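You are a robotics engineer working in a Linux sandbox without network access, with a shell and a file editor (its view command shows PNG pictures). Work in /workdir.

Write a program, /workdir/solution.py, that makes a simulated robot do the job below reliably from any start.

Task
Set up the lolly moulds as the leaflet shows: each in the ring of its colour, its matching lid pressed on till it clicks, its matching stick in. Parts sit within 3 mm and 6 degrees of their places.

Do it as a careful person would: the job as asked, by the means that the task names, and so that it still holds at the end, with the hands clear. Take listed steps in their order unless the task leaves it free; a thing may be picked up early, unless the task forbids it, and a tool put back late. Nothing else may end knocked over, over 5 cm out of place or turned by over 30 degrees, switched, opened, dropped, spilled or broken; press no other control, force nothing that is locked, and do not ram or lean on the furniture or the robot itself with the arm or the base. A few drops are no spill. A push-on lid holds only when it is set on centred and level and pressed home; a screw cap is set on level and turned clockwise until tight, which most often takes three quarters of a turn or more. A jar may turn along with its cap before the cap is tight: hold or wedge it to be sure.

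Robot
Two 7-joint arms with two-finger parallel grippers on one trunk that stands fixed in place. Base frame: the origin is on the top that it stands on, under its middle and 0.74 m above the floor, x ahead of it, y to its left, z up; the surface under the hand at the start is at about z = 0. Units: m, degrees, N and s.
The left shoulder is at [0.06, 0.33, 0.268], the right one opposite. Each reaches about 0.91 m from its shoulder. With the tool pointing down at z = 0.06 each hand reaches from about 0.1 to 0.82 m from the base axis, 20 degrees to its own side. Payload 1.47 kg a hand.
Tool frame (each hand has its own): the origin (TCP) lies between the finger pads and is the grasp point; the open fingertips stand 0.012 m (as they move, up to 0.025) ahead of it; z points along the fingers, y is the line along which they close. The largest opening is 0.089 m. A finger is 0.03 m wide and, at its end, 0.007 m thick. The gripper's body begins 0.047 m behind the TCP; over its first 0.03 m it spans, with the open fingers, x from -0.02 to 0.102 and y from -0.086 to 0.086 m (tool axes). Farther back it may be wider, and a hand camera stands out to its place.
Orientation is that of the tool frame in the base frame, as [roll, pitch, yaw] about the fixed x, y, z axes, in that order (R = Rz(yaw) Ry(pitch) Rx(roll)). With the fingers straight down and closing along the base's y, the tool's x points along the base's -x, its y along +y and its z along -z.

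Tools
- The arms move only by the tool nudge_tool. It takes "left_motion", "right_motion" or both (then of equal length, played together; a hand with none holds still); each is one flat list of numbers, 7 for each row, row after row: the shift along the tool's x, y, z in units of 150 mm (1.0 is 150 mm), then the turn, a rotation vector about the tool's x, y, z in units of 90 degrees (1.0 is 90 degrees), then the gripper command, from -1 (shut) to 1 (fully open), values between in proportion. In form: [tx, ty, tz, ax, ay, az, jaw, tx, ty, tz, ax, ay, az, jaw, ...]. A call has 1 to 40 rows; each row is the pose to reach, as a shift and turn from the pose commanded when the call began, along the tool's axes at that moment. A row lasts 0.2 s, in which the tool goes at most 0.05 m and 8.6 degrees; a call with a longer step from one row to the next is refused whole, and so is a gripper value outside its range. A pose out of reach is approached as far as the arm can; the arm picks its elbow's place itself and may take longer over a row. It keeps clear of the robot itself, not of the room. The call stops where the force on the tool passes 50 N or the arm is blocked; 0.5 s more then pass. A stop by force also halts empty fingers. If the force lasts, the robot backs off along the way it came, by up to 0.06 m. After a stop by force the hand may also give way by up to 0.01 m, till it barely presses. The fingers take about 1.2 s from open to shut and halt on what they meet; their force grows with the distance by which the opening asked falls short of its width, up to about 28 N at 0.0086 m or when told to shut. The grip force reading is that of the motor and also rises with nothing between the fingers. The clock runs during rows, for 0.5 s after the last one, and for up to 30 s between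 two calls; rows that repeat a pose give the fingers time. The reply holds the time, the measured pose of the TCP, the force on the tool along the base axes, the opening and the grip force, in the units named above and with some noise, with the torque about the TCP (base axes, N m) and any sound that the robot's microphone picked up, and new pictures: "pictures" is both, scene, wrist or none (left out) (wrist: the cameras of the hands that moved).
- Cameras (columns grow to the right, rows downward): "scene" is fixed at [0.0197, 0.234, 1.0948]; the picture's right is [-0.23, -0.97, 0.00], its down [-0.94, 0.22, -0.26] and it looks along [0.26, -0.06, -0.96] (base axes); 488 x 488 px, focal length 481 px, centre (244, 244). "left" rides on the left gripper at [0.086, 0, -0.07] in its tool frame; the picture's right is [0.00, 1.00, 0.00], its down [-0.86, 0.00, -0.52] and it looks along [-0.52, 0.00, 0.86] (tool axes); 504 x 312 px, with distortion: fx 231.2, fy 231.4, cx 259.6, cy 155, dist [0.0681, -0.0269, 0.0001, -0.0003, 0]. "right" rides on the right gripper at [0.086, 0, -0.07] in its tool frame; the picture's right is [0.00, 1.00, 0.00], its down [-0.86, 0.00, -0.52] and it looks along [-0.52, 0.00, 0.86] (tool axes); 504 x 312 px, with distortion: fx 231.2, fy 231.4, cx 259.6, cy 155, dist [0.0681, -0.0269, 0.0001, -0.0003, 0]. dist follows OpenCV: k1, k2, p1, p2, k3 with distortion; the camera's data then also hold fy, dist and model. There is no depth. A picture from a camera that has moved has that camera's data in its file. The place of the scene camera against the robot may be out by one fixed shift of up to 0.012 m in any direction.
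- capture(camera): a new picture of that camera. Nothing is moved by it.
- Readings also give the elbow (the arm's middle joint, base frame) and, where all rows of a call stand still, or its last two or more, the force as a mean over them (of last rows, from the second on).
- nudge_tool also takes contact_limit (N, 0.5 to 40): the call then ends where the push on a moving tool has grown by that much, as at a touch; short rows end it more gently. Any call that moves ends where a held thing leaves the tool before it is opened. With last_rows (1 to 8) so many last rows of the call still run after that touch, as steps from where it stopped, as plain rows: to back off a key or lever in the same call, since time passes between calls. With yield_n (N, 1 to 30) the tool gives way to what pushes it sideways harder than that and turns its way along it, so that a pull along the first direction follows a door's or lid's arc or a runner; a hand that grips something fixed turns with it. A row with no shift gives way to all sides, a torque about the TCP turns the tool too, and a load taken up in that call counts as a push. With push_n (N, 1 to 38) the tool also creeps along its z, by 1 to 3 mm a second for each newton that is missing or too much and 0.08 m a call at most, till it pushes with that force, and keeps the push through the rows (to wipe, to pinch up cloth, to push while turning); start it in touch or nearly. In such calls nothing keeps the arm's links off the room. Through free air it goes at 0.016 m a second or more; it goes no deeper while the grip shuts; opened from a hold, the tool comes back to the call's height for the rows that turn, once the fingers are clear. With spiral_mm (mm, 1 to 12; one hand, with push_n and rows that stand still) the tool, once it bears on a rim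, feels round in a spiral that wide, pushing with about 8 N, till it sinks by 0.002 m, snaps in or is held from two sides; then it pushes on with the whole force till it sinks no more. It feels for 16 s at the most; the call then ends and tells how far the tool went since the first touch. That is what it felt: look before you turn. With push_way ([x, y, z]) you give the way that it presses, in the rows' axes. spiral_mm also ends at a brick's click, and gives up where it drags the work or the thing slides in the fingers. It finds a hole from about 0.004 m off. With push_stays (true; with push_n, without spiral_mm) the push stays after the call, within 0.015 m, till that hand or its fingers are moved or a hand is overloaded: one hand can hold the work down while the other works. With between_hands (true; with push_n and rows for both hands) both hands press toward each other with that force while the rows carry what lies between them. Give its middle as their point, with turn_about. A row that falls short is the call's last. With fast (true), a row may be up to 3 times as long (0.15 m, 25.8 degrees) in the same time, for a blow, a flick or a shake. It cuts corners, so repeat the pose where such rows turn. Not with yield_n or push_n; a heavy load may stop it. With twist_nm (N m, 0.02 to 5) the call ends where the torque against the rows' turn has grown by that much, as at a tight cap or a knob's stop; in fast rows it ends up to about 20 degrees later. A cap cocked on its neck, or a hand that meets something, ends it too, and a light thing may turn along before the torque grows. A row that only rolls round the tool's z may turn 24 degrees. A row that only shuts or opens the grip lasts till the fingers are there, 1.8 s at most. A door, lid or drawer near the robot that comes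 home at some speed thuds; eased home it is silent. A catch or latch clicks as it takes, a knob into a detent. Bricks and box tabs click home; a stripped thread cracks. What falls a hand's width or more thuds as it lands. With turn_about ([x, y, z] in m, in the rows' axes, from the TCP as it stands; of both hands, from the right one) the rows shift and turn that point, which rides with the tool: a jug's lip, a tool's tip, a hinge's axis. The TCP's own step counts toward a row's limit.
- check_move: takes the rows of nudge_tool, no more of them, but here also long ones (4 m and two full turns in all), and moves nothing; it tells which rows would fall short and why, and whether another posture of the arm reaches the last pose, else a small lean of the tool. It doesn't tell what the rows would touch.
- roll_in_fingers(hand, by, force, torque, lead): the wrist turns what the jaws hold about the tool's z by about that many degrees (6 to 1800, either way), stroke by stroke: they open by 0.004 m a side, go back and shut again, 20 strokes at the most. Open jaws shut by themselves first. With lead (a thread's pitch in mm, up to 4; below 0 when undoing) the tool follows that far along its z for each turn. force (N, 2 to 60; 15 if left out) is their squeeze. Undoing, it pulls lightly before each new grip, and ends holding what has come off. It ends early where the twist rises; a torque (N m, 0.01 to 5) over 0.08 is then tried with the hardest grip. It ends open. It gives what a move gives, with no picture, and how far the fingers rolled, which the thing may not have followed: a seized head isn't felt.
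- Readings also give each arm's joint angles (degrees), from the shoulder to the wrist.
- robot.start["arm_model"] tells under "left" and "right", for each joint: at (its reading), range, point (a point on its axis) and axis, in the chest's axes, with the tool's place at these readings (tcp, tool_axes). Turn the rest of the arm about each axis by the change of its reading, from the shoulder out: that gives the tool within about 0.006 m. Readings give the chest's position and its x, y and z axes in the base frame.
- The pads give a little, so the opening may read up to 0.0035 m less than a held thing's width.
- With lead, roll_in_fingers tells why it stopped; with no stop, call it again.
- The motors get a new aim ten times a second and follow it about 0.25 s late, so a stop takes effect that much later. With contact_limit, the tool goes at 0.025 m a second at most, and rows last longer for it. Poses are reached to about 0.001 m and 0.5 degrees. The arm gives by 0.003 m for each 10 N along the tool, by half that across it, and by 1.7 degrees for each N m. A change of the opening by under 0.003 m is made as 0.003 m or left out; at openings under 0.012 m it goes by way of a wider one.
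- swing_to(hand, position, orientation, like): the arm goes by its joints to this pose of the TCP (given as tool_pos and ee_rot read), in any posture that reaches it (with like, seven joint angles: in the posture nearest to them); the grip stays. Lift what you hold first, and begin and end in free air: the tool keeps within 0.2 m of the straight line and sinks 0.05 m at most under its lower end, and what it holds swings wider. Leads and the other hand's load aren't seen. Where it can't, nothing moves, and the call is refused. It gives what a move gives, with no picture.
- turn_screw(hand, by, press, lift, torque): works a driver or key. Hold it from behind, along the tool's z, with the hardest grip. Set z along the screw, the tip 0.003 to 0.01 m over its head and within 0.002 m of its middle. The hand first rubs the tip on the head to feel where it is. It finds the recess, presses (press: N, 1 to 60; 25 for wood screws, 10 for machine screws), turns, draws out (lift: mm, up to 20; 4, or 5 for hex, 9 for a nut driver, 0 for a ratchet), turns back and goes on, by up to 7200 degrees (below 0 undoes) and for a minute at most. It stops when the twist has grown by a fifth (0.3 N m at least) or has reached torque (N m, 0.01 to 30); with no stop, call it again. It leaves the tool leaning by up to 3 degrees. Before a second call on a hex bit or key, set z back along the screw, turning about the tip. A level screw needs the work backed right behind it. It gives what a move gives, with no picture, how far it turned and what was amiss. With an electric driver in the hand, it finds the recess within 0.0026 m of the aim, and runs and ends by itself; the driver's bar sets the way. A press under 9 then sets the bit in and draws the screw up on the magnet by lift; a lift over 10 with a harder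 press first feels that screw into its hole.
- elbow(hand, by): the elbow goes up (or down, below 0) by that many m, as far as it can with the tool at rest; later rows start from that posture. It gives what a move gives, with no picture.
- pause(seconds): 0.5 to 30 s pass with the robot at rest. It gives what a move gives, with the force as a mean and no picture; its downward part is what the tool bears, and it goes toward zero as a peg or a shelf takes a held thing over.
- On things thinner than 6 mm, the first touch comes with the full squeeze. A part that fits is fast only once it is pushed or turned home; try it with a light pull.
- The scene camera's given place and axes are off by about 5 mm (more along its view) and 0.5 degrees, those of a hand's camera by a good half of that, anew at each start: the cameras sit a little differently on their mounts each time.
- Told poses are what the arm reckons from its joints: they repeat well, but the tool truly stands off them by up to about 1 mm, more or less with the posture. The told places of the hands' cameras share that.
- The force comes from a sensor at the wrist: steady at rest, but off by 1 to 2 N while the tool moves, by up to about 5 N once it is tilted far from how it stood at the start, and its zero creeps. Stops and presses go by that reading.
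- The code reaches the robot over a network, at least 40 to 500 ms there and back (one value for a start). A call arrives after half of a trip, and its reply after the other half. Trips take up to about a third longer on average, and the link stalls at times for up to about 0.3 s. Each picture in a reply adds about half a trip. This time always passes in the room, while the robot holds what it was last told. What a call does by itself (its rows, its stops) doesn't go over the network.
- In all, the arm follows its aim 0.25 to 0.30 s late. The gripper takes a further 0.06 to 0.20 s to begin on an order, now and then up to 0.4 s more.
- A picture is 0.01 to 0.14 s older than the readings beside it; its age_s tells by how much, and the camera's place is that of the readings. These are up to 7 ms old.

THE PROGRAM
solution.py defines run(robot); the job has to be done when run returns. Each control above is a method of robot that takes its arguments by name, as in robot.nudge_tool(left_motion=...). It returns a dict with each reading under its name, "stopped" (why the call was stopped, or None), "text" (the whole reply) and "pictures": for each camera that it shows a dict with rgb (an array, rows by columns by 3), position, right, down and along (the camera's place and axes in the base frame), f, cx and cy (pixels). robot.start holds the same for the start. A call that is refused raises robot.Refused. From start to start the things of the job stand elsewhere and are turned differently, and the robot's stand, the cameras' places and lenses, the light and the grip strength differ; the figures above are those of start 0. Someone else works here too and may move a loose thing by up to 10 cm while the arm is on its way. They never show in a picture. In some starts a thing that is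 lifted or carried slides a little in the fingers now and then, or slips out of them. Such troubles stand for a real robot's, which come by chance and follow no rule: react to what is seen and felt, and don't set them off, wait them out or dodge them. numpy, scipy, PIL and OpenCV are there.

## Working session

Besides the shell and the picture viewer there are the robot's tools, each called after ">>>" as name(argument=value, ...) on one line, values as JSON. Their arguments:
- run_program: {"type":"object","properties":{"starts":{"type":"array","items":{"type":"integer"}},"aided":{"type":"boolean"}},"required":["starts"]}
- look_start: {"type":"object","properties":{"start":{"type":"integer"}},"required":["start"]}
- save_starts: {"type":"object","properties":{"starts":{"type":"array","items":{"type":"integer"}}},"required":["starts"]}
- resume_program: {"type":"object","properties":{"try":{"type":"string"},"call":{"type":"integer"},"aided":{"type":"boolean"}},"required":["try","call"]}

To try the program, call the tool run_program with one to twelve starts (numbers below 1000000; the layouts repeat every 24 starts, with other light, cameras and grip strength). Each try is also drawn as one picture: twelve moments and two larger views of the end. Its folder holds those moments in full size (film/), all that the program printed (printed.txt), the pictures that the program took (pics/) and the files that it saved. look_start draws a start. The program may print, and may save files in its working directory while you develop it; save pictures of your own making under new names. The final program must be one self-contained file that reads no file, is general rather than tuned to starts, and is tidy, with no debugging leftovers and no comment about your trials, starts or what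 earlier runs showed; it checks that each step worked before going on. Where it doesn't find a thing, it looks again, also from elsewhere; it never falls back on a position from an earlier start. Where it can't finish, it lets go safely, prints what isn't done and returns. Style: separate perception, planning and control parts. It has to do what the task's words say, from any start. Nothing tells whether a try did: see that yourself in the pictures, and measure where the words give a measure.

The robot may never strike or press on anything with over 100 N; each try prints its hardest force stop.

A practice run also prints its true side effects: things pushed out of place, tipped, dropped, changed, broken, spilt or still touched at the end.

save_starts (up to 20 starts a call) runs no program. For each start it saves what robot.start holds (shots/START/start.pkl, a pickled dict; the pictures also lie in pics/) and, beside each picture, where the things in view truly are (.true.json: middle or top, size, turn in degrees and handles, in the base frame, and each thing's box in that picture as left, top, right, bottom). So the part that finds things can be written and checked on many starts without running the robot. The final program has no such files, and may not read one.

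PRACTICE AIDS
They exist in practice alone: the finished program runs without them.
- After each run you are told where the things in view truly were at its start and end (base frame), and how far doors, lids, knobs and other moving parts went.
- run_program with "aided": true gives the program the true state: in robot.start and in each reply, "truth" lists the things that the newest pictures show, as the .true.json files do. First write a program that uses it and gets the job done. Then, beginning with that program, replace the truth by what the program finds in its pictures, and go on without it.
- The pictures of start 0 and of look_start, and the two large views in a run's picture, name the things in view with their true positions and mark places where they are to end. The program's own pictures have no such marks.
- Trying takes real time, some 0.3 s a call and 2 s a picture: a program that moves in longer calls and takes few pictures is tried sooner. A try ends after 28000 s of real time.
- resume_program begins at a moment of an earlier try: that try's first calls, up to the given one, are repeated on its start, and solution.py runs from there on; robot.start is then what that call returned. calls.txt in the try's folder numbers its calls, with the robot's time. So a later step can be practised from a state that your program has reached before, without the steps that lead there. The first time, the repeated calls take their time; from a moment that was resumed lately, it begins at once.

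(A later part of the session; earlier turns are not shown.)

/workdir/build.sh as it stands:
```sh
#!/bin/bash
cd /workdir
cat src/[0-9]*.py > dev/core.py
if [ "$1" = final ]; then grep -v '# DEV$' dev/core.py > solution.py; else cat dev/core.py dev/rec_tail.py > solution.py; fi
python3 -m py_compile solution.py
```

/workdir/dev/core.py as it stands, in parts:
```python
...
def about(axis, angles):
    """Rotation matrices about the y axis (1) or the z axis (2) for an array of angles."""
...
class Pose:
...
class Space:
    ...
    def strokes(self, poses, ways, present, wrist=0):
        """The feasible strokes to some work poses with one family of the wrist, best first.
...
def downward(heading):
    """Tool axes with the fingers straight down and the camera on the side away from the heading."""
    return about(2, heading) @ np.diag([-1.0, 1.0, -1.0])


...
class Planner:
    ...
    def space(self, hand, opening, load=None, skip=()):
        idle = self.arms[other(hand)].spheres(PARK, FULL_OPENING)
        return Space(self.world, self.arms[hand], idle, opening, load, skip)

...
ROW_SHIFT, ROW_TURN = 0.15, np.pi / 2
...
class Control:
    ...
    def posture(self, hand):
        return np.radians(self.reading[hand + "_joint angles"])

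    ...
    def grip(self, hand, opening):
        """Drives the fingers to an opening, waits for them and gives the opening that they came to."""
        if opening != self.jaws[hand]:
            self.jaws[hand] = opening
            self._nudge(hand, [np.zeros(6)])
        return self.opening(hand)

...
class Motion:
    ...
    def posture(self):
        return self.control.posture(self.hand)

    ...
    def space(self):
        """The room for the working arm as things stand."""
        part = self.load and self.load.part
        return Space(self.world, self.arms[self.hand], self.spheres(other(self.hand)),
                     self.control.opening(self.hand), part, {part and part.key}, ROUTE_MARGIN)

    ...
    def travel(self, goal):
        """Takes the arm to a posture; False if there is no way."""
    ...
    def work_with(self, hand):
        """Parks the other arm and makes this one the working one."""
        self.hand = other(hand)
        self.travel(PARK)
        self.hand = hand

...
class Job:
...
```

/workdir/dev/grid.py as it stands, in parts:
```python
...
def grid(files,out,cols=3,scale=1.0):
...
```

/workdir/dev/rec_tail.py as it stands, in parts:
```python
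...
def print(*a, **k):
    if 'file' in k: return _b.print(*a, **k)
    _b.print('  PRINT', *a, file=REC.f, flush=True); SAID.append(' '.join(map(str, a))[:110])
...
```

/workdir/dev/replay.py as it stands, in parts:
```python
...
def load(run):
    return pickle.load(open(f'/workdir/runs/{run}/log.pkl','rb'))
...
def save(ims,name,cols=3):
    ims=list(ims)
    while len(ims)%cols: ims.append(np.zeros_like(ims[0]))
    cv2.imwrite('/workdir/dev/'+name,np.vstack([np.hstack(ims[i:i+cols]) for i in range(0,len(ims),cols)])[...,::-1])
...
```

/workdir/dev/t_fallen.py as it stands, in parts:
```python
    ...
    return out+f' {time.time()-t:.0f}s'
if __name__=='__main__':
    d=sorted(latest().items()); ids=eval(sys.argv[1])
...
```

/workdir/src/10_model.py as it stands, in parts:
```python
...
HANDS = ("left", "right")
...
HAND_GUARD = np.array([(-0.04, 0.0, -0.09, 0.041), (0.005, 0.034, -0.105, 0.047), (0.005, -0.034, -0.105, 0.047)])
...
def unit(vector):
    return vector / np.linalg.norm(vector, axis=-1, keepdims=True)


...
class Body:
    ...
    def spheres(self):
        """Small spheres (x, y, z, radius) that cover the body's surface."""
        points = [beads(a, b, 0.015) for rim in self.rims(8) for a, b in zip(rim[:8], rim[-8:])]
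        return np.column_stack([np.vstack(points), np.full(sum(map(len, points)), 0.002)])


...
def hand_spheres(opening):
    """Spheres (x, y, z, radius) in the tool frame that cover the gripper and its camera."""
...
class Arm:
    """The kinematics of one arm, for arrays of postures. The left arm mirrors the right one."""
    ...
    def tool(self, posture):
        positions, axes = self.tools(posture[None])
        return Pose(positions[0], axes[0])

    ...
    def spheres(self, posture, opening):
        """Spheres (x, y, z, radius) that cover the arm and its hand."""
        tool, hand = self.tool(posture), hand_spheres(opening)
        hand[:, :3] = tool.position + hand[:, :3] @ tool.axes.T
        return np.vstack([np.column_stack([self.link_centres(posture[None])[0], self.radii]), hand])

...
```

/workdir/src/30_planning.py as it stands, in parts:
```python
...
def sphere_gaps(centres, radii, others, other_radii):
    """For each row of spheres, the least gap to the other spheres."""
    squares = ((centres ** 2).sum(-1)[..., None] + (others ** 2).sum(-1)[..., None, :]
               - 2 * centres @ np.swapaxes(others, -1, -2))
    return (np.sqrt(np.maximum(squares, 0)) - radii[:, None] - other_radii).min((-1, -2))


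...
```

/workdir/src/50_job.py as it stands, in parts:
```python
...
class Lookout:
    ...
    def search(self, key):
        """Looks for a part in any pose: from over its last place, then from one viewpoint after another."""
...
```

```bash
cd /workdir && grep -n "== ('mould', 'blue')" runs/018_start17/calls.log | head -3; awk '/== \(.mould., .blue.\)/{c++} c>=1 && c<=3' runs/018_start17/calls.log | cut -c1-230 | head -90
```

```text
148:      == ('mould', 'blue') [178. 325.  -0.] Plan(cost=np.float64(4.753194773514306), hand='right', grasp=Grasp(tip=0.056, width=0.042, tilt=np.float64(0.3490658503988659), aside=0.0, depth=0.0, seats=True, spin=0.0), wrist=0)
190:      == ('mould', 'blue') [178. 327.  -0.] Plan(cost=np.float64(5.581793545100031), hand='left', grasp=Grasp(tip=0.056, width=0.042, tilt=np.float64(0.3490658503988659), aside=0.0, depth=0.0, seats=True, spin=0.0), wrist=0)
225:      == ('mould', 'blue') [178. 327.  -0.] Plan(cost=np.float64(9.779641780486811), hand='right', grasp=Grasp(tip=0.056, width=0.042, tilt=np.float64(0.3490658503988659), aside=0.0, depth=0.0, seats=True, spin=0.0), wrist=0)
      == ('mould', 'blue') [178. 325.  -0.] Plan(cost=np.float64(4.753194773514306), hand='right', grasp=Grasp(tip=0.056, width=0.042, tilt=np.float64(0.3490658503988659), aside=0.0, depth=0.0, seats=True, spin=0.0), wrist=0)
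      special ('mould', 'blue') [ 0.178  0.325 -0.   ] right 0 20 True
94 175.8 cpu0.9 swing left {} [0.2111, 0.1238, 0.25] 0.0567 [0.2, 0.1, -0.3]   
95 177.1 cpu0.0 swing left {} [0.2854, 0.0633, 0.3021] 0.0567 [0.0, 0.2, -0.8]   
96 178.5 cpu0.0 swing left {} [0.3518, 0.0159, 0.3755] 0.0567 [0.6, 0.3, 0.1]   
97 179.8 cpu0.0 swing left {} [0.4022, -0.0183, 0.4602] 0.0567 [0.6, 0.0, -0.1]   
98 181.1 cpu0.0 swing left {} [0.4318, -0.0429, 0.5459] 0.0567 [0.2, -0.2, 0.0]   
99 182.4 cpu0.0 swing left {} [0.4427, -0.0613, 0.6223] 0.0567 [0.5, 0.2, -0.2]    LIKE-OFF [ 73. -22. -17. 110. 101.   2. -63.] [68.8, -21.3, -14.7, 110.5, 100.8, 4.1, -62.3]
100 183.7 cpu0.0 swing left {} [0.4398, -0.0757, 0.6786] 0.0567 [0.5, 0.2, -0.4]   
101 185.1 cpu0.0 swing left {} [0.4303, -0.0884, 0.7125] 0.0567 [0.6, -0.1, -0.3]   
102 186.5 cpu0.0 swing left {} [0.4225, -0.0971, 0.722] 0.0567 [0.1, 0.1, -0.1]   
103 187.8 cpu0.0 swing left {} [0.4209, -0.0953, 0.71] 0.0567 [0.5, -0.1, -0.1]   
104 189.1 cpu0.0 swing left {} [0.4291, -0.0798, 0.6825] 0.0567 [0.6, -0.1, 0.0]    LIKE-OFF [ 42.  -6.  -9.  79.  50.  63. -32.] [45.4, -5.9, -11.3, 78.7, 49.8, 62.4, -31.6]
105 190.4 cpu0.0 swing left {} [0.4458, -0.0461, 0.6486] 0.0567 [0.3, -0.3, -0.1]    LIKE-OFF [ 36.  -3.  -7.  72.  40.  75. -25.] [42.7, -2.7, -12.9, 72.1, 39.5, 74.5, -24.9]
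106 191.7 cpu0.0 swing left {} [0.4655, 0.0071, 0.6122] 0.0567 [0.2, -0.4, -0.4]    LIKE-OFF [ 30.   0.  -5.  66.  30.  87. -19.] [39.6, 0.5, -14.9, 66.0, 30.5, 86.9, -19.2]
107 193.1 cpu0.0 swing left {} [0.4808, 0.076, 0.5826] 0.0567 [-0.1, 0.4, -0.3]    LIKE-OFF [ 24.   4.  -3.  60.  20.  99. -13.] [36.4, 3.8, -17.1, 59.6, 21.6, 99.1, -13.2]
108 194.8 cpu0.0 swing left {} [0.4752, 0.2422, 0.5522] 0.0567 [0.0, 0.2, 0.0]   
109 197.3 cpu0.1 swing right {} [0.1947, 0.2962, 0.223] 0.0888 [-0.1, 1.1, -0.6]   
      stroke right 3.01 [ 54.  25.  24.  92.   5.  51. -48.]
110 199.0 cpu0.0 nudge right {'right_motion': 1} [0.1953, 0.2961, 0.2231] 0.06 [-0.1, 1.0, -0.2]   
111 None cpu0.0 captu right {'camera': 'right'} None None None   
      sight ('mould', 'blue') [0.1 1.4 0. ] 1.0 63 [178.  326.4  -0. ]
112 201.4 cpu0.0 nudge right {'right_motion': 5} [0.1878, 0.3089, 0.1122] 0.06 [-0.3, 1.0, -0.1]   
      glide err [-0.3 -0.   0.7] [0.1 0.1 0.3]
113 None cpu0.0 captu right {'camera': 'right'} None None None   
      sight ('mould', 'blue') [0.1 0.2 0. ] 1.0 111 [178.1 326.6  -0. ]
114 203.9 cpu0.0 nudge right {'right_motion': 10, 'contact_limit': 4.0} [0.1855, 0.3139, 0.096] 0.06 [-0.1, 0.9, -0.2]  {'right hand out of reach, approached as far as the arm can': "row 6 (row 6: the arm would meet the robot's bo
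  NOTE call 114 203.9  {'right hand out of reach, approached as far as the arm can': "row 6 (row 6: the arm would meet the robot's body; short by 0.004 m and 0.0 degrees)"}
      feel err [ 3.3 -5.6 17.5] [ 0.2 -0.3 -0.2]
  PRINT blue mould: the fingers did not close on it
115 205.7 cpu0.0 pause right {'seconds': 1.0} [0.1855, 0.3138, 0.096] 0.06 [0.1, 1.0, -0.3]   
116 207.6 cpu0.0 nudge right {'right_motion': 5} [0.1953, 0.2971, 0.2238] 0.06 [0.0, 1.2, -0.4]   
      glide err [ 0.2 -0.2  0.3] [-0.   0.   0.2]
117 210.8 cpu0.0 swing right {} [0.4752, -0.2409, 0.5515] 0.06 [0.4, 0.0, 0.2]    LIKE-OFF [ 12.  10.   0.  47.   0. 123.   0.] [16.0, 9.7, -5.2, 47.7, 1.1, 122.4, -0.5]
118 214.3 cpu0.2 swing left {} [0.2281, 0.3255, 0.2197] 0.0567 [0.2, 0.6, -0.2]   
119 None cpu0.0 captu left {'camera': 'left'} None None None   
120 218.2 cpu0.0 swing left {} [0.2285, 0.3254, 0.2198] 0.0567 [0.1, 0.2, -0.2]   
121 None cpu0.0 captu left {'camera': 'left'} None None None   
122 222.0 cpu0.0 swing left {} [0.2284, 0.3255, 0.2195] 0.0567 [0.7, 0.2, -0.3]   
123 None cpu0.0 captu left {'camera': 'left'} None None None   
      placed ('mould', 'blue') [0. 0. 0.] 0.0 47
      upright ('mould', 'blue') [178. 327.  -0.] 0.98 225
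      == ('mould', 'blue') [178. 327.  -0.] Plan(cost=np.float64(5.581793545100031), hand='left', grasp=Grasp(tip=0.056, width=0.042, tilt=np.float64(0.3490658503988659), aside=0.0, depth=0.0, seats=True, spin=0.0), wrist=0)
      special ('mould', 'blue') [ 0.178  0.327 -0.   ] left 0 20 True
124 226.4 cpu1.0 swing left {} [0.1967, 0.3355, 0.2526] 0.0567 [-0.1, 0.1, -0.4]   
125 228.5 cpu0.0 swing left {} [0.1903, 0.3479, 0.2463] 0.0567 [0.4, 0.3, -0.7]   
126 REFUSED swing_to it found no way there; nothing moved
  PRINT swing failed left [ 36. -91. -33. 158. -20. 105. -31.] [  52. -100.  -45.  156.  -29.  113.  -78.] [ 36. -91. -33. 158. -20. 105. -31.]
127 231.1 cpu0.0 swing left {} [0.1873, 0.3236, 0.272] 0.0567 [0.5, -0.1, -0.2]   
128 232.8 cpu0.0 swing left {} [0.1909, 0.3121, 0.2466] 0.0567 [0.1, 0.1, -0.3]   
129 234.3 cpu0.0 swing left {} [0.1948, 0.297, 0.2236] 0.0567 [0.1, 0.6, -0.4]   
      stroke left 4.84 [ 102.  -85.  -41.  153.  -33.  124. -151.]
130 236.0 cpu0.0 nudge left {'left_motion': 1} [0.1948, 0.297, 0.2237] 0.0597 [0.1, 0.4, -0.3]   
131 None cpu0.0 captu left {'camera': 'left'} None None None   
      sight ('mould', 'blue') [-0.4  0.2  0. ] 1.0 64 [177.4 326.7  -0. ]
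132 238.3 cpu0.0 nudge left {'left_motion': 5} [0.1875, 0.309, 0.111] 0.0597 [0.1, 0.6, -0.4]   
      glide err [ 0.  -0.2 -0.5] [-0.3  0.1 -0. ]
133 None cpu0.0 captu left {'camera': 'left'} None None None   
      sight ('mould', 'blue') [-0.   0.5  0. ] 0.99 113 [177.4 327.1  -0. ]
134 240.8 cpu0.0 nudge left {'left_motion': 10, 'contact_limit': 4.0} [0.1854, 0.3146, 0.0966] 0.0597 [0.3, 0.4, 0.0]  {'left hand out of reach, approached as far as the arm can': "row 6 (row 6: the arm would meet the robot's body
  NOTE call 134 240.8  {'left hand out of reach, approached as far as the arm can': "row 6 (row 6: the arm would meet the robot's body; short by 0.005 m and 0.0 degrees)"}
      feel err [ 3.9 -5.4 18.1] [ 0.4 -0.3 -0.1]
  PRINT blue mould: the fingers did not close on it
135 242.6 cpu0.0 pause right {'seconds': 1.0} [0.4751, -0.2411, 0.5517] 0.06 [0.4, 0.1, 0.0]   
136 244.4 cpu0.0 nudge left {'left_motion': 5} [0.1936, 0.2982, 0.2247] 0.0597 [0.3, 0.2, -0.6]   
      glide err [-0.7  0.4  1.2] [-0.3 -0.1  0.4]
137 246.0 cpu0.2 swing left {} [0.187, 0.3052, 0.2418] 0.0597 [0.0, 0.5, -0.1]   
138 247.2 cpu0.0 swing left {} [0.181, 0.3079, 0.2582] 0.0597 [0.2, 0.2, -0.5]   
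139 248.8 cpu0.0 swing left {} [0.178, 0.3012, 0.2821] 0.0597 [0.2, 0.3, -0.6]   
140 250.8 cpu0.0 swing left {} [0.2271, 0.3261, 0.22] 0.0597 [-0.2, 0.1, -0.1]   
141 None cpu0.0 captu left {'camera': 'left'} None None None   
142 254.8 cpu0.0 swing left {} [0.2273, 0.3259, 0.2202] 0.0597 [0.3, 0.4, -0.3]   
143 None cpu0.0 captu left {'camera': 'left'} None None None   
144 258.6 cpu0.0 swing left {} [0.2273, 0.3261, 0.2197] 0.0597 [-0.1, 0.5, -0.4]   
145 None cpu0.0 captu left {'camera': 'left'} None None None   
      placed ('mould', 'blue') [0. 0. 0.] 0.0 48
      upright ('mould', 'blue') [178. 327.  -0.] 1.0 222
      == ('mould', 'blue') [178. 327.  -0.] Plan(cost=np.float64(9.779641780486811), hand='right', grasp=Grasp(tip=0.056, width=0.042, tilt=np.float64(0.3490658503988659), aside=0.0, depth=0.0, seats=True, spin=0.0), wrist=0)
      special ('mould', 'blue') [ 0.178  0.327 -0.   ] right 0 20 True
146 264.0 cpu1.4 swing left {} [0.4744, 0.2419, 0.5527] 0.0597 [0.1, 0.4, 0.0]   
147 267.3 cpu0.1 swing right {} [0.1958, 0.2967, 0.2244] 0.06 [0.1, 1.4, -0.2]   
      stroke right 8.04 [ 54.  25.  24.  92.   5.  51. -48.]
148 None cpu0.0 captu right {'camera': 'right'} None None None   
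      sight ('mould', 'blue') [ 0.  -0.4  0. ] 1.0 63 [177.9 326.2  -0. ]
149 269.6 cpu0.0 nudge right {'right_motion': 5} [0.1875, 0.309, 0.111] 0.06 [-0.2, 1.2, -0.5]   
      glide err [-0.5  0.3 -0.5] [-0.2 -0.   0.3]
150 None cpu0.0 captu right {'camera': 'right'} None None None   
      sight ('mould', 'blue') [0.3 0.6 0. ] 1.0 112 [178.2 326.8  -0. ]
151 272.2 cpu0.0 nudge right {'right_motion': 10, 'contact_limit': 4.0} [0.1853, 0.3138, 0.0966] 0.06 [-0.4, 1.4, -0.4]  {'right hand out of reach, approached as far as the arm can': "row 6 (row 6: the arm would meet the robot's b
  NOTE call 151 272.2  {'right hand out of reach, approached as far as the arm can': "row 6 (row 6: the arm would meet the robot's body; short by 0.005 m and 0.0 degrees)"}
```

```bash
cd /workdir && awk '/== \(.lid., .red.\)/{c++} c>=1 && c<=2' runs/018_start19/calls.log | cut -c1-200 | grep -v "glide err" | tail -48; grep -l "left the tool\|slipped" runs/*/calls.log | tr '\n' ' '
```

```text
247 None cpu0.0 captu right {'camera': 'right'} None None None   
      load ('lid', 'yellow') [ 1.5 -0.5  4.8] [-1.3 -0.2  0.9] 0.91 92 SLID
248 453.7 cpu0.0 nudge right {'right_motion': 4} [0.3527, 0.2177, 0.0752] 0.0147 [0.5, 0.6, -0.6]   
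249 456.6 cpu0.0 nudge right {'right_motion': 9, 'contact_limit': 4.0} [0.3532, 0.2174, 0.0476] 0.0147 [0.7, 0.5, 0.1] stopped in row 9 (right hand): TOUCH  
      feel err [-0.  -0.   3.9] [ 0.2  0.1 -0.2]
250 458.0 cpu0.0 nudge right {'right_motion': 1} [0.3532, 0.2173, 0.0475] 0.0307 [0.6, 0.5, -0.5]   
251 459.9 cpu0.0 nudge right {'right_motion': 5} [0.3742, 0.1956, 0.1931] 0.0307 [1.0, 0.6, -0.5]   
252 462.1 cpu0.0 swing right {} [0.4201, 0.0983, 0.3351] 0.0307 [-0.1, 0.3, -0.2]   
253 463.5 cpu0.0 swing right {} [0.4121, -0.0201, 0.4633] 0.0307 [-0.2, 0.5, 0.0]    LIKE-OFF [ 49.  16.   1.  56. -15. 118. -24.] [52.5, 16.0, -4.5, 56.7, -13.7, 117.1, -25.2]
254 465.3 cpu0.0 swing right {} [0.4743, -0.2424, 0.5516] 0.0307 [-0.1, 0.1, -0.1]    LIKE-OFF [ 12.  10.   0.  47.   0. 123.   0.] [15.4, 9.4, -4.8, 48.1, 1.2, 122.3, -0.6]
255 468.8 cpu0.1 swing left {} [0.3598, 0.2098, 0.2191] 0.0314 [0.2, 0.0, 0.2]   
256 None cpu0.0 captu left {'camera': 'left'} None None None   
257 472.6 cpu0.0 swing left {} [0.3599, 0.2099, 0.2199] 0.0314 [0.0, 0.2, -0.1]   
258 None cpu0.0 captu left {'camera': 'left'} None None None   
259 476.5 cpu0.0 swing left {} [0.3599, 0.21, 0.2203] 0.0314 [-0.2, -0.1, 0.0]   
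260 None cpu0.0 captu left {'camera': 'left'} None None None   
      placed ('lid', 'yellow') [0. 0. 0.] 0.0 0
      upright ('lid', 'yellow') [360. 211.  -0.] 1.0 195
      == ('lid', 'yellow') [360. 211.  -0.] Plan(cost=np.float64(1.4727150886727687), hand='left', grasp=Grasp(tip=0.0147, width=0.016, tilt=0.0, aside=0.008, depth=0.0, seats=True, spin=0.0), wrist=0
261 479.1 cpu1.0 swing left {} [0.3598, 0.2108, 0.1848] 0.0314 [-0.3, 0.2, -0.2]   
      stroke left 0.76 [ 24. -26.  -2. 149.  -1.  57. 113.]
262 480.7 cpu0.0 nudge left {'left_motion': 1} [0.3597, 0.2106, 0.185] 0.0346 [0.2, 0.5, 0.3]   
263 None cpu0.0 captu left {'camera': 'left'} None None None   
      sight ('lid', 'yellow') [-0.  0.  0.] 1.0 72 [360.1 210.7  -0. ]
264 483.0 cpu0.0 nudge left {'left_motion': 5} [0.3606, 0.2106, 0.0586] 0.0346 [-0.1, 0.3, 0.0]   
265 None cpu0.0 captu left {'camera': 'left'} None None None   
      sight ('lid', 'yellow') [0.2 0.  0. ] 1.0 93 [360.3 210.7  -0. ]
266 485.6 cpu0.0 nudge left {'left_motion': 6, 'contact_limit': 4.0} [0.3601, 0.2111, 0.0409] 0.0346 [0.0, 0.2, 0.0]   
      feel err [-0.2  0.4  0.9] [ 0.1 -0.2 -0.2]
267 487.4 cpu0.0 nudge left {'left_motion': 1} [0.3601, 0.2112, 0.0408] 0.016 [0.0, 0.3, 0.1]   
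      held 0.016 [-0.5  0.  40.8] [0.1 0. ]
268 489.5 cpu0.0 nudge left {'left_motion': 6} [0.3607, 0.2113, 0.185] 0.016 [0.0, 0.5, -0.1]   
269 492.3 cpu0.1 swing left {} [0.305, -0.1063, 0.1863] 0.0154 [0.2, -0.1, -0.1]   
      stroke left 0.7 [ 66.   8.  -5. 114.   1.  58. 150.]
270 None cpu0.0 captu left {'camera': 'left'} None None None   
      load ('lid', 'yellow') [0.8 0.2 3.7] [-0.9 -0.   0. ] 0.99 83 
      stand [-0.6 -1.2  0. ] 0.88 288
      base ('mould', 'yellow') [0.6 1.2 0. ] 1.0 31 to ring [0.6 1.2]
271 495.1 cpu0.1 nudge left {'left_motion': 3} [0.3039, -0.0779, 0.1322] 0.0154 [0.0, -0.1, -0.1]   
272 497.3 cpu0.0 nudge left {'left_motion': 7, 'contact_limit': 4.0} [0.3053, -0.0772, 0.1178] 0.0154 [-0.2, -0.1, 0.1] stopped in row 7 (left hand): TOUCH  
      feel err [ 0.5 -0.2  9. ] [ 0.1 -0.3  0.4]
      high 6.0
273 499.1 cpu0.0 nudge left {'left_motion': 5, 'push_n': 26} [0.3062, -0.0816, 0.1165] 0.0154 [-4.9, 5.7, 25.1]  {'heard': 'snap'} 
274 501.5 cpu0.0 nudge left {'left_motion': 1} [0.306, -0.0813, 0.1169] 0.0314 [0.0, 0.0, 0.1]   
275 503.0 cpu0.0 nudge left {'left_motion': 3} [0.3048, -0.1038, 0.1702] 0.0314 [0.2, 0.2, -0.2]   
276 504.2 cpu0.0 nudge left {'left_motion': 1} [0.3041, -0.1063, 0.1859] 0.0314 [-0.1, 0.1, -0.5]   
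277 None cpu0.0 captu left {'camera': 'left'} None None None   
      placed ('lid', 'yellow') [-0.  -0.2  0. ] 1.0 51
runs/013_start4/calls.log runs/016_start20/calls.log runs/016_start21/calls.log runs/016_start22/calls.log runs/016_start4/calls.log runs/017_start4/calls.log runs/017_start5/calls.log runs/018_start17/calls.log runs/018_start19/calls.log 
```

```bash
cd /workdir && grep -h -B3 "left the tool\|slipped from" runs/*/calls.log | grep -E "^[0-9]+ |slipped" | cut -c1-170 | grep -v captu | tail -50; cat dev/gather.py; cat dev/t_self7.py
```

```text
87 159.8 cpu0.0 nudge right {'right_motion': 1} [0.1949, 0.229, 0.0802] 0.0416 [0.1, 0.0, -0.2]   
88 161.5 cpu0.0 nudge right {'right_motion': 6, 'pictures': 'wrist'} [0.1925, 0.229, 0.2242] 0.0171 [-0.2, 0.0, -0.1] stopped in row 6 (right hand): the held thing left t
77 123.0 cpu0.0 nudge left {'left_motion': 6} [0.3339, 0.3479, 0.226] 0.0413 [0.1, -0.1, -0.3]   
78 124.8 cpu0.2 swing left {} [0.3245, 0.2101, 0.2247] 0.0089 [-0.2, 0.1, 0.1] stopped (left hand): the held thing left the tool  
175 227.6 cpu0.0 nudge left {'left_motion': 1} [0.4492, 0.4004, 0.0809] 0.0405 [0.1, 0.2, 0.1]   
176 229.0 cpu0.0 nudge left {'left_motion': 5} [0.4493, 0.4, 0.1979] 0.0157 [0.0, 0.1, 0.1] stopped in row 5 (left hand): the held thing left the tool  
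163 252.2 cpu0.0 nudge left {'left_motion': 5} [0.4493, 0.0664, 0.185] 0.0164 [-0.6, -0.1, -0.4]   
164 253.7 cpu0.2 swing left {} [0.3529, 0.0778, 0.1981] 0.0 [-0.9, 0.1, 0.0] stopped (left hand): the held thing left the tool {'heard': 'thud'} 
620 1025.7 cpu0.0 nudge right {'right_motion': 6} [0.2465, -0.099, 0.1853] 0.0172 [-0.2, 0.2, -0.8]   
621 1027.2 cpu0.1 swing right {} [0.256, -0.0319, 0.1954] 0.0 [0.1, 0.1, -0.3] stopped (right hand): the held thing left the tool {'heard': 'thud'} 
728 1195.0 cpu0.0 nudge right {'right_motion': 1} [0.401, -0.0212, 0.1115] 0.0128 [0.2, 0.2, -0.2]   
729 1196.3 cpu0.0 nudge right {'right_motion': 5} [0.4004, -0.022, 0.2137] 0.0 [-0.3, 0.0, -0.4] stopped in row 5 (right hand): the held thing left the tool  
35 60.9 cpu0.0 nudge right {'right_motion': 1} [0.3817, 0.1833, 0.0798] 0.0416 [-0.3, -0.5, 1.9]   
36 62.5 cpu0.0 nudge right {'right_motion': 5} [0.3807, 0.1819, 0.2244] 0.0276 [0.5, -0.2, -0.2] stopped in row 5 (right hand): the held thing left the tool {'heard': 'th
65 113.8 cpu0.0 nudge right {'right_motion': 6} [0.265, 0.1312, 0.2244] 0.0409 [0.3, 0.2, -0.6]   
66 116.1 cpu0.2 swing right {} [0.2065, 0.0198, 0.2368] 0.0 [-0.1, 0.2, -0.1] stopped (right hand): the held thing left the tool {'heard': 'thud'} 
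113 194.2 cpu0.0 nudge left {'left_motion': 1} [0.4803, 0.1871, 0.0799] 0.0413 [0.2, 0.2, -0.4]   
114 195.8 cpu0.0 nudge left {'left_motion': 6} [0.4809, 0.189, 0.1957] 0.0175 [0.5, 0.3, -0.6] stopped in row 5 (left hand): the held thing left the tool  
89 152.6 cpu0.0 nudge left {'left_motion': 5} [0.5109, 0.2549, 0.2253] 0.0413 [0.6, 0.0, -1.0]   
90 154.7 cpu0.2 swing left {} [0.2885, -0.056, 0.2254] 0.0 [-1.4, -1.1, -1.4] stopped (left hand): the held thing left the tool {'heard': 'thud'} 
105 171.8 cpu0.0 nudge left {'left_motion': 6} [0.174, 0.4199, 0.2249] 0.0415 [0.0, 0.5, 0.1]   
106 173.5 cpu0.2 swing left {} [0.2064, 0.3875, 0.2267] 0.0148 [-0.2, 0.4, 0.6] stopped (left hand): the held thing left the tool {'heard': 'thud'} 
219 356.2 cpu0.0 nudge left {'left_motion': 5} [0.0912, 0.5015, 0.2246] 0.0409 [0.0, 0.4, 0.3]   
220 358.0 cpu0.2 swing left {} [0.1597, 0.5033, 0.2573] 0.0093 [-1.1, 0.6, 0.2] stopped (left hand): the held thing left the tool {'heard': 'thud'} 
315 510.6 cpu0.0 nudge left {'left_motion': 6} [0.4877, 0.0416, 0.1844] 0.0171 [-0.1, 0.0, 0.2]   
316 512.0 cpu0.2 swing left {} [0.4173, 0.0683, 0.2067] 0.0 [0.1, -0.5, 1.5] stopped (left hand): the held thing left the tool {'heard': 'thud'} 
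651 1200.5 cpu0.0 nudge left {'left_motion': 1} [0.3839, -0.1575, 0.1112] 0.0129 [0.5, 0.3, -0.1]   
652 1202.1 cpu0.0 nudge left {'left_motion': 5} [0.3839, -0.156, 0.206] 0.0 [0.1, 0.3, -0.4] stopped in row 4 (left hand): the held thing left the tool  
182 329.1 cpu0.0 nudge right {'right_motion': 6} [0.1225, -0.1723, 0.1888] 0.0157 [-0.1, 0.5, -0.5]   
183 332.1 cpu0.7 swing right {} [0.255, 0.0275, 0.2237] 0.0 [-0.2, 0.1, -0.2] stopped (right hand): the held thing left the tool {'heard': 'thud'} 
from replay import *
import glob,os
# compact per-run records of swings and postures
os.makedirs('moves',exist_ok=True)
for d in sorted(glob.glob('/workdir/runs/*_start*')):
    run=os.path.basename(d)
    if int(run[:3])<12 or os.path.exists(f'moves/{run}.pkl') or not os.path.exists(d+'/log.pkl'): continue
    log=load(run); start={k:v for k,v in log[0][2].items() if k not in('pictures',)}; rd=dict(start); rows=[]
    for n,(name,k,r) in enumerate(log):
        if name in('swing_to','nudge_tool'):
            h=k.get('hand') or ('left' if 'left_motion' in k else 'right')
            ok=not isinstance(r,str)
            rows.append(dict(n=n,name=name,h=h,a=np.radians(rd[h+'_joint angles']),o=np.radians(rd[other(h)+'_joint angles']),w=rd[h+'_gripper_width'],laden=rd[h+'_finger_force']>10,ok=ok,like=np.radians(k['like']) if 'like' in k else None,b=np.radians(r[h+'_joint angles']) if ok else None,body=ok and "robot's body" in str(r.get('text'))))
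        if not isinstance(r,str): rd={**rd,**{x:y for x,y in r.items() if y is not None}}
    pickle.dump((start,rows),open(f'moves/{run}.pkl','wb'))
from replay import *
from scipy.optimize import differential_evolution
Q,N,arm=pickle.load(open('selfdata.pkl','rb'))
S={}
for k in Q:
    C=arm.link_centres(Q[k])[:,arm.links<3]; P,A=arm.tools(Q[k])
    C=np.concatenate([C,np.tile(arm.shoulder-np.outer(np.arange(.01,.2,.01),UP),(len(P),1,1))],1)
    L=np.einsum('nsi,nij->nsj',C-P[:,None],A); keep=np.linalg.norm(L-[0,0,-.09],axis=2).min(1)<(0.19 if k else 0.15)
    if not k: print('unexplained',[(n,np.degrees(q).round().tolist()) for n,q,kk in zip(N[k],Q[k],keep) if not kk])
    S[k]=L[keep]; N[k]=[n for n,kk in zip(N[k],keep) if kk]
R=np.append(arm.radii[arm.links<3],np.full(19,.048)); base=R<.0485
def gaps(p,L):
    L=L.copy(); L[...,1]=np.abs(L[...,1])
    return np.min([(np.linalg.norm(L-s[:3],axis=2)-R-base*p[-1]-s[3]).min(1) for s in p[:-1].reshape(-1,4)],0)-.010
def loss(p): return np.clip(.0005-gaps(p,S[True]),0,.005).sum()+np.clip(.0005+gaps(p,S[False]),0,.005).sum()
for n in (2,3):
    r=differential_evolution(loss,[(-.06,.06),(0,.07),(-.15,-.04),(.02,.07)]*n+[(0,.012)],seed=0,maxiter=150,popsize=10,tol=1e-4,polish=False)
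    print(r.fun,(r.x*1000).round(),np.sort(gaps(r.x,S[True]))[:5].round(4),np.sort(gaps(r.x,S[False]))[-5:].round(4))
```

```bash
cd /workdir/dev && python3 gather.py && cat > t_body.py <<'E'
from replay import *
import glob
np.set_printoptions(suppress=True,linewidth=200)
for f in sorted(glob.glob('moves/*.pkl')):
    st,rows=pickle.load(open(f,'rb'))
    arms={h:Arm(h,st['arm_model'][h],st['chest position']) for h in HANDS}
    seen=[]
    for r in rows:
        if r['body']:
            t=arms[r['h']].tool(r['b'])
            if any(np.abs(t.axes-s).max()<0.1 for s in seen): continue
            seen.append(t.axes)
            out=[]
            for h in HANDS:
                hs=hand_spheres(r['w']); P=t.position+hs[:,:3]@t.axes.T
                d=np.linalg.norm((P-arms[h].shoulder)[:,:2],axis=1)-hs[:,3]
                k=d.argmin()
                if d[k]<0.12: out.append((h,round(d[k]*1000),'z',round(P[k,2]*1000),(hs[k]*1000).round(), 'dir',(t.axes.T@unit((arms[h].shoulder-P[k])*[1,1,0])).round(2)))
            print(f[6:-4],r['n'],r['h'],round(r['w']*1000),(t.position*1000).round(),*out)
E
python3 t_body.py
```

```text
016_start17 86 left 60 [178. 325. 220.] ('left', 72, 'z', 330, array([   0.,  -14., -110.,   39.]), 'dir', array([-0.9 , -0.44,  0.  ]))
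016_start22 67 left 60 [125. 226. 218.] ('left', 76, 'z', 383, array([ -40.,    0., -165.,   13.]), 'dir', array([-0.76, -0.65,  0.  ]))
017_start16 196 right 34 [ 154. -417.   48.] ('right', 73, 'z', 138, array([  0.,  40., -90.,  22.]), 'dir', array([-0.63,  0.78, -0.  ]))
017_start16 217 right 34 [ 155. -416.   53.] ('right', 75, 'z', 143, array([  0., -40., -90.,  22.]), 'dir', array([-0.71, -0.7 ,  0.  ]))
017_start4 146 right 34 [  13. -205.   51.] ('right', 82, 'z', 141, array([  0.,  40., -90.,  22.]), 'dir', array([0.75, 0.66, 0.  ]))
018_start17 114 right 60 [186. 314.  97.] ('left', 77, 'z', 195, array([ 86.,   0., -73.,  25.]), 'dir', array([ 0.19, -0.98,  0.06]))
018_start17 184 left 60 [187. 341. 100.] ('left', 80, 'z', 198, array([ 86.,   0., -73.,  25.]), 'dir', array([0.15, 0.99, 0.05]))
018_start17 199 right 60 [185. 313.  94.] ('left', 82, 'z', 135, array([ -7.,  57., -41.,  12.]), 'dir', array([-0.84,  0.45,  0.31]))
018_start20 106 left 60 [169. 383. 106.] ('left', 70, 'z', 204, array([ 86.,   0., -73.,  25.]), 'dir', array([0.24, 0.97, 0.08]))
018_start20 121 left 60 [176. 352. 109.] ('left', 73, 'z', 150, array([  7., -57., -41.,  12.]), 'dir', array([ 0.82, -0.48,  0.3 ]))
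```

```bash
cd /workdir && cat > dev/probe_tail.py <<'E'

import pickle
def run(robot):
    job = Job(robot); m = job.motion; c = job.control
    job.world.leaflet = Pose(np.array([0.6, 0, 0.]), np.eye(3))
    m.work_with('right')
    sp = m.space()
    st = sp.strokes([Pose(np.array([0.3, 0.2, 0.25]), downward(0.0))], np.zeros((1, 1, 3)), m.posture())
    m.travel(st[0].posture)
    t0 = m.tool(); out = []
    def row(p):
        return [*((p.position - t0.position) @ t0.axes / ROW_SHIFT), *(Rotation.from_matrix(t0.axes.T @ p.axes).as_rotvec() / ROW_TURN), 1.0]
    rows = []
    for z in (0.05, 0.1, 0.15):
        rows += row(Pose(np.array([0.3, 0.2, z]), downward(0.0))) + row(Pose(np.array([0.06, 0.33, z]), downward(0.0)))
    r = robot.check_move(right_motion=[float(x) for x in rows])
    print({k: v for k, v in r.items() if k != 'truth'})
    r = robot.check_move(right_motion=[float(x) for x in rows[:14]])
    print({k: v for k, v in r.items() if k != 'truth'})
E
cat dev/core.py dev/probe_tail.py > solution.py
```

```text
(no output)
```

>>> run_program(starts=[0], aided=true)

```text
start 0: the program ran to its end; ended at 6 s after 4 calls; force stops 0; side effects: none; picture: runs/019_start0/film.png
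truly, at the start (base frame, m): lolly stand middle [0.26, 0.19, 0.021], turned -90.0 degrees; red lolly mould middle [0.416, 0.27, 0.038], turned 172.0 degrees; red lolly stick middle [0.395, -0.019, 0.064], turned -90.0 degrees; orange lolly mould middle [0.458, 0.464, 0.038], turned 90.0 degrees; orange lolly stick middle [0.395, 0.095, 0.064], turned -90.0 degrees; yellow lolly mould middle [0.182, 0.42, 0.038], turned 169.0 degrees; yellow lolly stick middle [0.395, -0.057, 0.064], turned -90.0 degrees; green lolly mould middle [0.469, 0.146, 0.038], turned 57.0 degrees; green lolly stick middle [0.395, -0.095, 0.064], turned -90.0 degrees; blue lolly mould middle [0.264, 0.354, 0.038], turned 23.0 degrees; blue lolly stick middle [0.395, 0.057, 0.064], turned -90.0 degrees; purple lolly mould middle [0.474, 0.35, 0.038], turned 179.0 degrees; purple lolly stick middle [0.395, 0.019, 0.064], turned -90.0 degrees; red mould lid middle [0.263, -0.275, 0.012], turned 49.0 degrees; orange mould lid middle [0.486, 0.018, 0.012], turned 37.0 degrees; yellow mould lid middle [0.151, -0.001, 0.012], turned 118.0 degrees
truly, at the end (base frame, m): lolly stand middle [0.26, 0.19, 0.021], turned -90.0 degrees; red lolly mould middle [0.416, 0.27, 0.038], turned 172.0 degrees; red lolly stick middle [0.395, -0.019, 0.064], turned -90.0 degrees; orange lolly mould middle [0.458, 0.464, 0.038], turned 90.0 degrees; orange lolly stick middle [0.395, 0.095, 0.064], turned -90.0 degrees; yellow lolly mould middle [0.182, 0.42, 0.038], turned 169.0 degrees; yellow lolly stick middle [0.395, -0.057, 0.064], turned -90.0 degrees; green lolly mould middle [0.469, 0.146, 0.038], turned 57.0 degrees; green lolly stick middle [0.395, -0.095, 0.064], turned -90.0 degrees; blue lolly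 mould middle [0.264, 0.354, 0.038], turned 23.0 degrees; blue lolly stick middle [0.395, 0.057, 0.064], turned -90.0 degrees; purple lolly mould middle [0.474, 0.35, 0.038], turned 179.0 degrees; purple lolly stick middle [0.395, 0.019, 0.064], turned -90.0 degrees; red mould lid middle [0.263, -0.275, 0.012], turned 49.0 degrees; orange mould lid middle [0.486, 0.018, 0.012], turned 37.0 degrees; yellow mould lid middle [0.151, -0.001, 0.012], turned 118.0 degrees
{'stopped': None, 'text': "right hand would fall short: row 2, 3, 4, 5, 6 (row 2: the arm would meet the robot's body; short by 0.146 m and 0.0 degrees; no clear posture reaches the last pose from here)", 'right hand would fall short': "row 2, 3, 4, 5, 6 (row 2: the arm would meet the robot's body; short by 0.146 m and 0.0 degrees; no clear posture reaches the last pose from here)", 'pictures': {}}
{'stopped': None, 'text': "right hand would fall short: row 2 (row 2: the arm would meet the robot's body; short by 0.146 m and 0.0 degrees; no clear posture reaches the last pose from here)", 'right hand would fall short': "row 2 (row 2: the arm would meet the robot's body; short by 0.146 m and 0.0 degrees; no clear posture reaches the last pose from here)", 'pictures': {}}
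```

```bash
cd /workdir && cat > dev/probe_tail.py <<'E'

import pickle
def run(robot):
    job = Job(robot); m = job.motion; c = job.control
    job.world.leaflet = Pose(np.array([0.6, 0, 0.]), np.eye(3))
    m.work_with('right')
    sp = m.space()
    st = sp.strokes([Pose(np.array([0.33, 0.15, 0.3]), downward(0.9))], np.zeros((1, 1, 3)), m.posture())
    m.travel(st[0].posture)
    out = []; rng = np.random.default_rng(int(abs(robot.start['left_tool_pos'][0]) * 1e4))
    for w in (0.089, 0.06, 0.034):
        c.grip('right', w); t0 = m.tool()
        def row(p):
            return [*((p.position - t0.position) @ t0.axes / ROW_SHIFT), *(Rotation.from_matrix(t0.axes.T @ p.axes).as_rotvec() / ROW_TURN), 2 * w / 0.089 - 1]
        n = 0
        while n < 260:
            az = np.radians(rng.uniform(-75, 10)); d = np.array([np.cos(az), np.sin(az), 0])
            A = downward(0.9 + rng.uniform(-2.9, 2.9)) @ about(1, rng.choice([0, 1, 1]) * rng.uniform(-0.8, 0.8))
            if A[:, 2] @ d > 0.25: continue
            z = rng.uniform(0.03, 0.13) if rng.random() < 0.65 else rng.uniform(0.13, 0.26)
            b = np.array([0.06, 0.33, z]); n += 1
            ps = [Pose(t0.position, A), Pose(b + 0.24 * d, A), Pose(b + 0.05 * d, A)]
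            try: r = robot.check_move(right_motion=[float(x) for p in ps for x in row(p)])
            except robot.Refused as e: print(e); continue
            out.append((w, A, b, d, r['text'], c.posture('left'), c.posture('right')))
    pickle.dump((out, {k: v for k, v in robot.start.items() if k != 'pictures'}), open('probe.pkl', 'wb'))
E
cat dev/core.py dev/probe_tail.py > solution.py
```

```text
(no output)
```

>>> run_program(starts=[0,1], aided=true)

```text
start 0: the program ran to its end; ended at 88 s after 784 calls; force stops 0; side effects: none; picture: runs/020_start0/film.png
truly, at the start (base frame, m): lolly stand middle [0.26, 0.19, 0.021], turned -90.0 degrees; red lolly mould middle [0.416, 0.27, 0.038], turned 172.0 degrees; red lolly stick middle [0.395, -0.019, 0.064], turned -90.0 degrees; orange lolly mould middle [0.458, 0.464, 0.038], turned 90.0 degrees; orange lolly stick middle [0.395, 0.095, 0.064], turned -90.0 degrees; yellow lolly mould middle [0.182, 0.42, 0.038], turned 169.0 degrees; yellow lolly stick middle [0.395, -0.057, 0.064], turned -90.0 degrees; green lolly mould middle [0.469, 0.146, 0.038], turned 57.0 degrees; green lolly stick middle [0.395, -0.095, 0.064], turned -90.0 degrees; blue lolly mould middle [0.264, 0.354, 0.038], turned 23.0 degrees; blue lolly stick middle [0.395, 0.057, 0.064], turned -90.0 degrees; purple lolly mould middle [0.474, 0.35, 0.038], turned 179.0 degrees; purple lolly stick middle [0.395, 0.019, 0.064], turned -90.0 degrees; red mould lid middle [0.263, -0.275, 0.012], turned 49.0 degrees; orange mould lid middle [0.486, 0.018, 0.012], turned 37.0 degrees; yellow mould lid middle [0.151, -0.001, 0.012], turned 118.0 degrees
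truly, at the end (base frame, m): lolly stand middle [0.26, 0.19, 0.021], turned -90.0 degrees; red lolly mould middle [0.416, 0.27, 0.038], turned 172.0 degrees; red lolly stick middle [0.395, -0.019, 0.064], turned -90.0 degrees; orange lolly mould middle [0.458, 0.464, 0.038], turned 90.0 degrees; orange lolly stick middle [0.395, 0.095, 0.064], turned -90.0 degrees; yellow lolly mould middle [0.182, 0.42, 0.038], turned 169.0 degrees; yellow lolly stick middle [0.395, -0.057, 0.064], turned -90.0 degrees; green lolly mould middle [0.469, 0.146, 0.038], turned 57.0 degrees; green lolly stick middle [0.395, -0.095, 0.064], turned -90.0 degrees; blue lolly mould middle [0.264, 0.354, 0.038], turned 23.0 degrees; blue lolly stick middle [0.395, 0.057, 0.064], turned -90.0 degrees; purple lolly mould middle [0.474, 0.35, 0.038], turned 179.0 degrees; purple lolly stick middle [0.395, 0.019, 0.064], turned -90.0 degrees; red mould lid middle [0.263, -0.275, 0.012], turned 49.0 degrees; orange mould lid middle [0.486, 0.018, 0.012], turned 37.0 degrees; yellow mould lid middle [0.151, -0.001, 0.012], turned 118.0 degrees

start 1: the program ran to its end; ended at 223 s after 784 calls; force stops 0; side effects: none; picture: runs/020_start1/film.png
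truly, at the start (base frame, m): lolly stand middle [0.176, -0.013, 0.021], turned -4.0 degrees; red lolly mould middle [0.304, 0.217, 0.038], turned -164.0 degrees; red lolly stick middle [0.395, -0.219, 0.064], turned -90.0 degrees; orange lolly mould middle [0.215, 0.121, 0.038], turned -86.0 degrees; orange lolly stick middle [0.395, -0.105, 0.064], turned -90.0 degrees; yellow lolly mould middle [0.302, 0.349, 0.038], turned 107.0 degrees; yellow lolly stick middle [0.395, -0.257, 0.064], turned -90.0 degrees; green lolly mould middle [0.455, 0.141, 0.038], turned -152.0 degrees; green lolly stick middle [0.395, -0.295, 0.064], turned -90.0 degrees; blue lolly mould middle [0.399, 0.313, 0.038], turned -153.0 degrees; blue lolly stick middle [0.395, -0.143, 0.064], turned -90.0 degrees; purple lolly mould middle [0.179, 0.233, 0.038], turned 33.0 degrees; purple lolly stick middle [0.395, -0.181, 0.064], turned -90.0 degrees; red mould lid middle [0.481, -0.135, 0.012], turned 147.0 degrees; orange mould lid middle [0.574, -0.144, 0.012], turned -39.0 degrees; yellow mould lid middle [0.368, 0.112, 0.012], turned -173.0 degrees
truly, at the end (base frame, m): lolly stand middle [0.176, -0.013, 0.021], turned -4.0 degrees; red lolly mould middle [0.304, 0.217, 0.038], turned -164.0 degrees; red lolly stick middle [0.395, -0.219, 0.064], turned -90.0 degrees; orange lolly mould middle [0.215, 0.121, 0.038], turned -86.0 degrees; orange lolly stick middle [0.395, -0.105, 0.064], turned -90.0 degrees; yellow lolly mould middle [0.302, 0.349, 0.038], turned 107.0 degrees; yellow lolly stick middle [0.395, -0.257, 0.064], turned -90.0 degrees; green lolly mould middle [0.455, 0.141, 0.038], turned -152.0 degrees; green lolly stick middle [0.395, -0.295, 0.064], turned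 -90.0 degrees; blue lolly mould middle [0.399, 0.313, 0.038], turned -153.0 degrees; blue lolly stick middle [0.395, -0.143, 0.064], turned -90.0 degrees; purple lolly mould middle [0.179, 0.233, 0.038], turned 33.0 degrees; purple lolly stick middle [0.395, -0.181, 0.064], turned -90.0 degrees; red mould lid middle [0.481, -0.135, 0.012], turned 147.0 degrees; orange mould lid middle [0.574, -0.144, 0.012], turned -39.0 degrees; yellow mould lid middle [0.368, 0.112, 0.012], turned -173.0 degrees
```

```bash
cd /workdir && ./build.sh && cd dev && cat > t_probe.py <<'E'
from replay import *
from collections import Counter
import re
np.set_printoptions(suppress=True,linewidth=200)
def probes():
    D=[];C=Counter()
    for s in (0,1):
        out,st=pickle.load(open(f'/workdir/runs/020_start{s}/probe.pkl','rb'))
        for w,A,b,d,t,ql,qr in out:
            m=re.search(r"\(row (\d): ([^;]*); short by ([\d.]+) m and ([\d.]+)",t)
            C[m and (m[1],m[2])]+=1
            if m and m[1]=='3' and 'body' in m[2]: D.append((w,A,b+(0.05+float(m[3]))*d,d,float(m[4])))
    arm=Arm('left',st['arm_model']['left'],st['chest position'])
    return D,C,arm,ql
if __name__=='__main__':
    D,C,arm,ql=probes(); print(C,np.degrees(ql),arm.shoulder)
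    print(sorted(Counter(round(np.linalg.norm((p-arm.shoulder)[:2])*1000) for _,_,p,_,_ in D).items()))
    import matplotlib; matplotlib.use('Agg'); import matplotlib.pyplot as plt
    fig,ax=plt.subplots(1,3,figsize=(18,6))
    for a,w in zip(ax,(0.089,0.06,0.034)):
        L=np.array([[*(A.T@((arm.shoulder-p)*[1,1,0]))[:2],p[2]] for ww,A,p,d,_ in D if ww==w and A[2,2]<-0.999])
        s=a.scatter(L[:,0],L[:,1],c=L[:,2],cmap='jet'); a.set_aspect(1); a.grid(); a.set_title(w)
    plt.colorbar(s); plt.tight_layout(); plt.savefig('a.png',dpi=80)
E
python3 t_probe.py
```

```text
Counter({('3', 'the arm would meet the other arm'): 575, ('1', 'joint 7 at its end (1 is at the shoulder)'): 547, ('3', "the arm would meet the robot's body"): 281, ('2', 'the arm is stretched'): 60, ('1', 'the arm would meet the other arm'): 49, ('1', 'the arm is stretched'): 28, ('2', 'joint 7 at its end (1 is at the shoulder)'): 18, ('2', 'the arm would meet the other arm'): 2}) [ 14.1   9.9  -3.   47.2   0.8 122.9  -0.5] [0.0599 0.3303 0.2681]
[(84, 1), (98, 1), (99, 2), (100, 1), (102, 1), (105, 5), (106, 1), (108, 1), (109, 1), (111, 1), (112, 4), (114, 5), (115, 4), (117, 3), (118, 2), (120, 4), (121, 2), (123, 9), (124, 5), (126, 9), (127, 4), (129, 6), (130, 6), (132, 10), (133, 2), (134, 1), (135, 10), (136, 7), (138, 15), (139, 8), (141, 5), (142, 4), (143, 2), (144, 7), (145, 9), (146, 4), (147, 2), (148, 5), (149, 7), (151, 10), (152, 5), (154, 7), (155, 5), (157, 7), (158, 6), (160, 2), (161, 2), (163, 3), (164, 3), (166, 3), (167, 4), (169, 2), (170, 2), (172, 6), (173, 4), (175, 7), (176, 7), (178, 6), (181, 1), (182, 2), (188, 2), (190, 1), (191, 1), (192, 1), (194, 1), (197, 2), (198, 1), (206, 1), (240, 1)]Traceback (most recent call last):
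  File "/workdir/dev/t_probe.py", line 18, in <module>
    import matplotlib; matplotlib.use('Agg'); import matplotlib.pyplot as plt
    ^^^^^^^^^^^^^^^^^
ModuleNotFoundError: No module named 'matplotlib'
```

```bash
cd /workdir/dev && python3 - <<'E'
s=open('t_probe.py').read()
s=s.replace("and 'body' in m[2]: D.append((w,A,b+(0.05+float(m[3]))*d,d,float(m[4])))","and 'meet' in m[2] and float(m[3])<0.189: D.append((w,A,b+(0.05+float(m[3]))*d,d,'body' in m[2]))")
s=s[:s.index("    print(sorted")]+'''    ims=[]
    for body in (True,False):
      for w in (0.089,0.06,0.034):
        im=np.full((440,440,3),255,np.uint8)
        for k in range(20,440,50): im[k]=200; im[:,k]=200
        for ww,A,p,d,bd in D:
            if ww==w and A[2,2]<-0.999 and bd==body:
                x,y=(A.T@((arm.shoulder-p)*[1,1,0]))[:2]*1000
                col=cv2.applyColorMap(np.uint8([[p[2]*980]]),cv2.COLORMAP_JET)[0,0,::-1]
                for sy in (1,-1): cv2.circle(im,(int(220+x),int(220+sy*y)),3,tuple(map(int,col)),-1)
        ims.append(im)
    save(ims,'a.png')
    for bd in (True,False):
        G=[]
        for w,A,p,d,b in D:
            if b!=bd: continue
            hs=np.vstack([hand_spheres(w),HAND_GUARD]); P=p+hs[:,:3]@A.T; o=arm.spheres(ql,0.089)
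            G.append(sphere_gaps(P[None],hs[:,3],o[:,:3],o[:,3])[0])
        print(bd,np.percentile(G,[0,5,25,50,75,90,95,99,100]).round(4))
'''
open('t_probe.py','w').write(s)
E
python3 t_probe.py
```

```text
Counter({('3', 'the arm would meet the other arm'): 575, ('1', 'joint 7 at its end (1 is at the shoulder)'): 547, ('3', "the arm would meet the robot's body"): 281, ('2', 'the arm is stretched'): 60, ('1', 'the arm would meet the other arm'): 49, ('1', 'the arm is stretched'): 28, ('2', 'joint 7 at its end (1 is at the shoulder)'): 18, ('2', 'the arm would meet the other arm'): 2}) [ 14.1   9.9  -3.   47.2   0.8 122.9  -0.5] [0.0599 0.3303 0.2681]
True [-0.0119  0.0057  0.0138  0.0188  0.0238  0.0277  0.0309  0.0353  0.0385]
False [-0.0216 -0.0081  0.0044  0.0116  0.0194  0.0267  0.0322  0.0475  0.0597]
```

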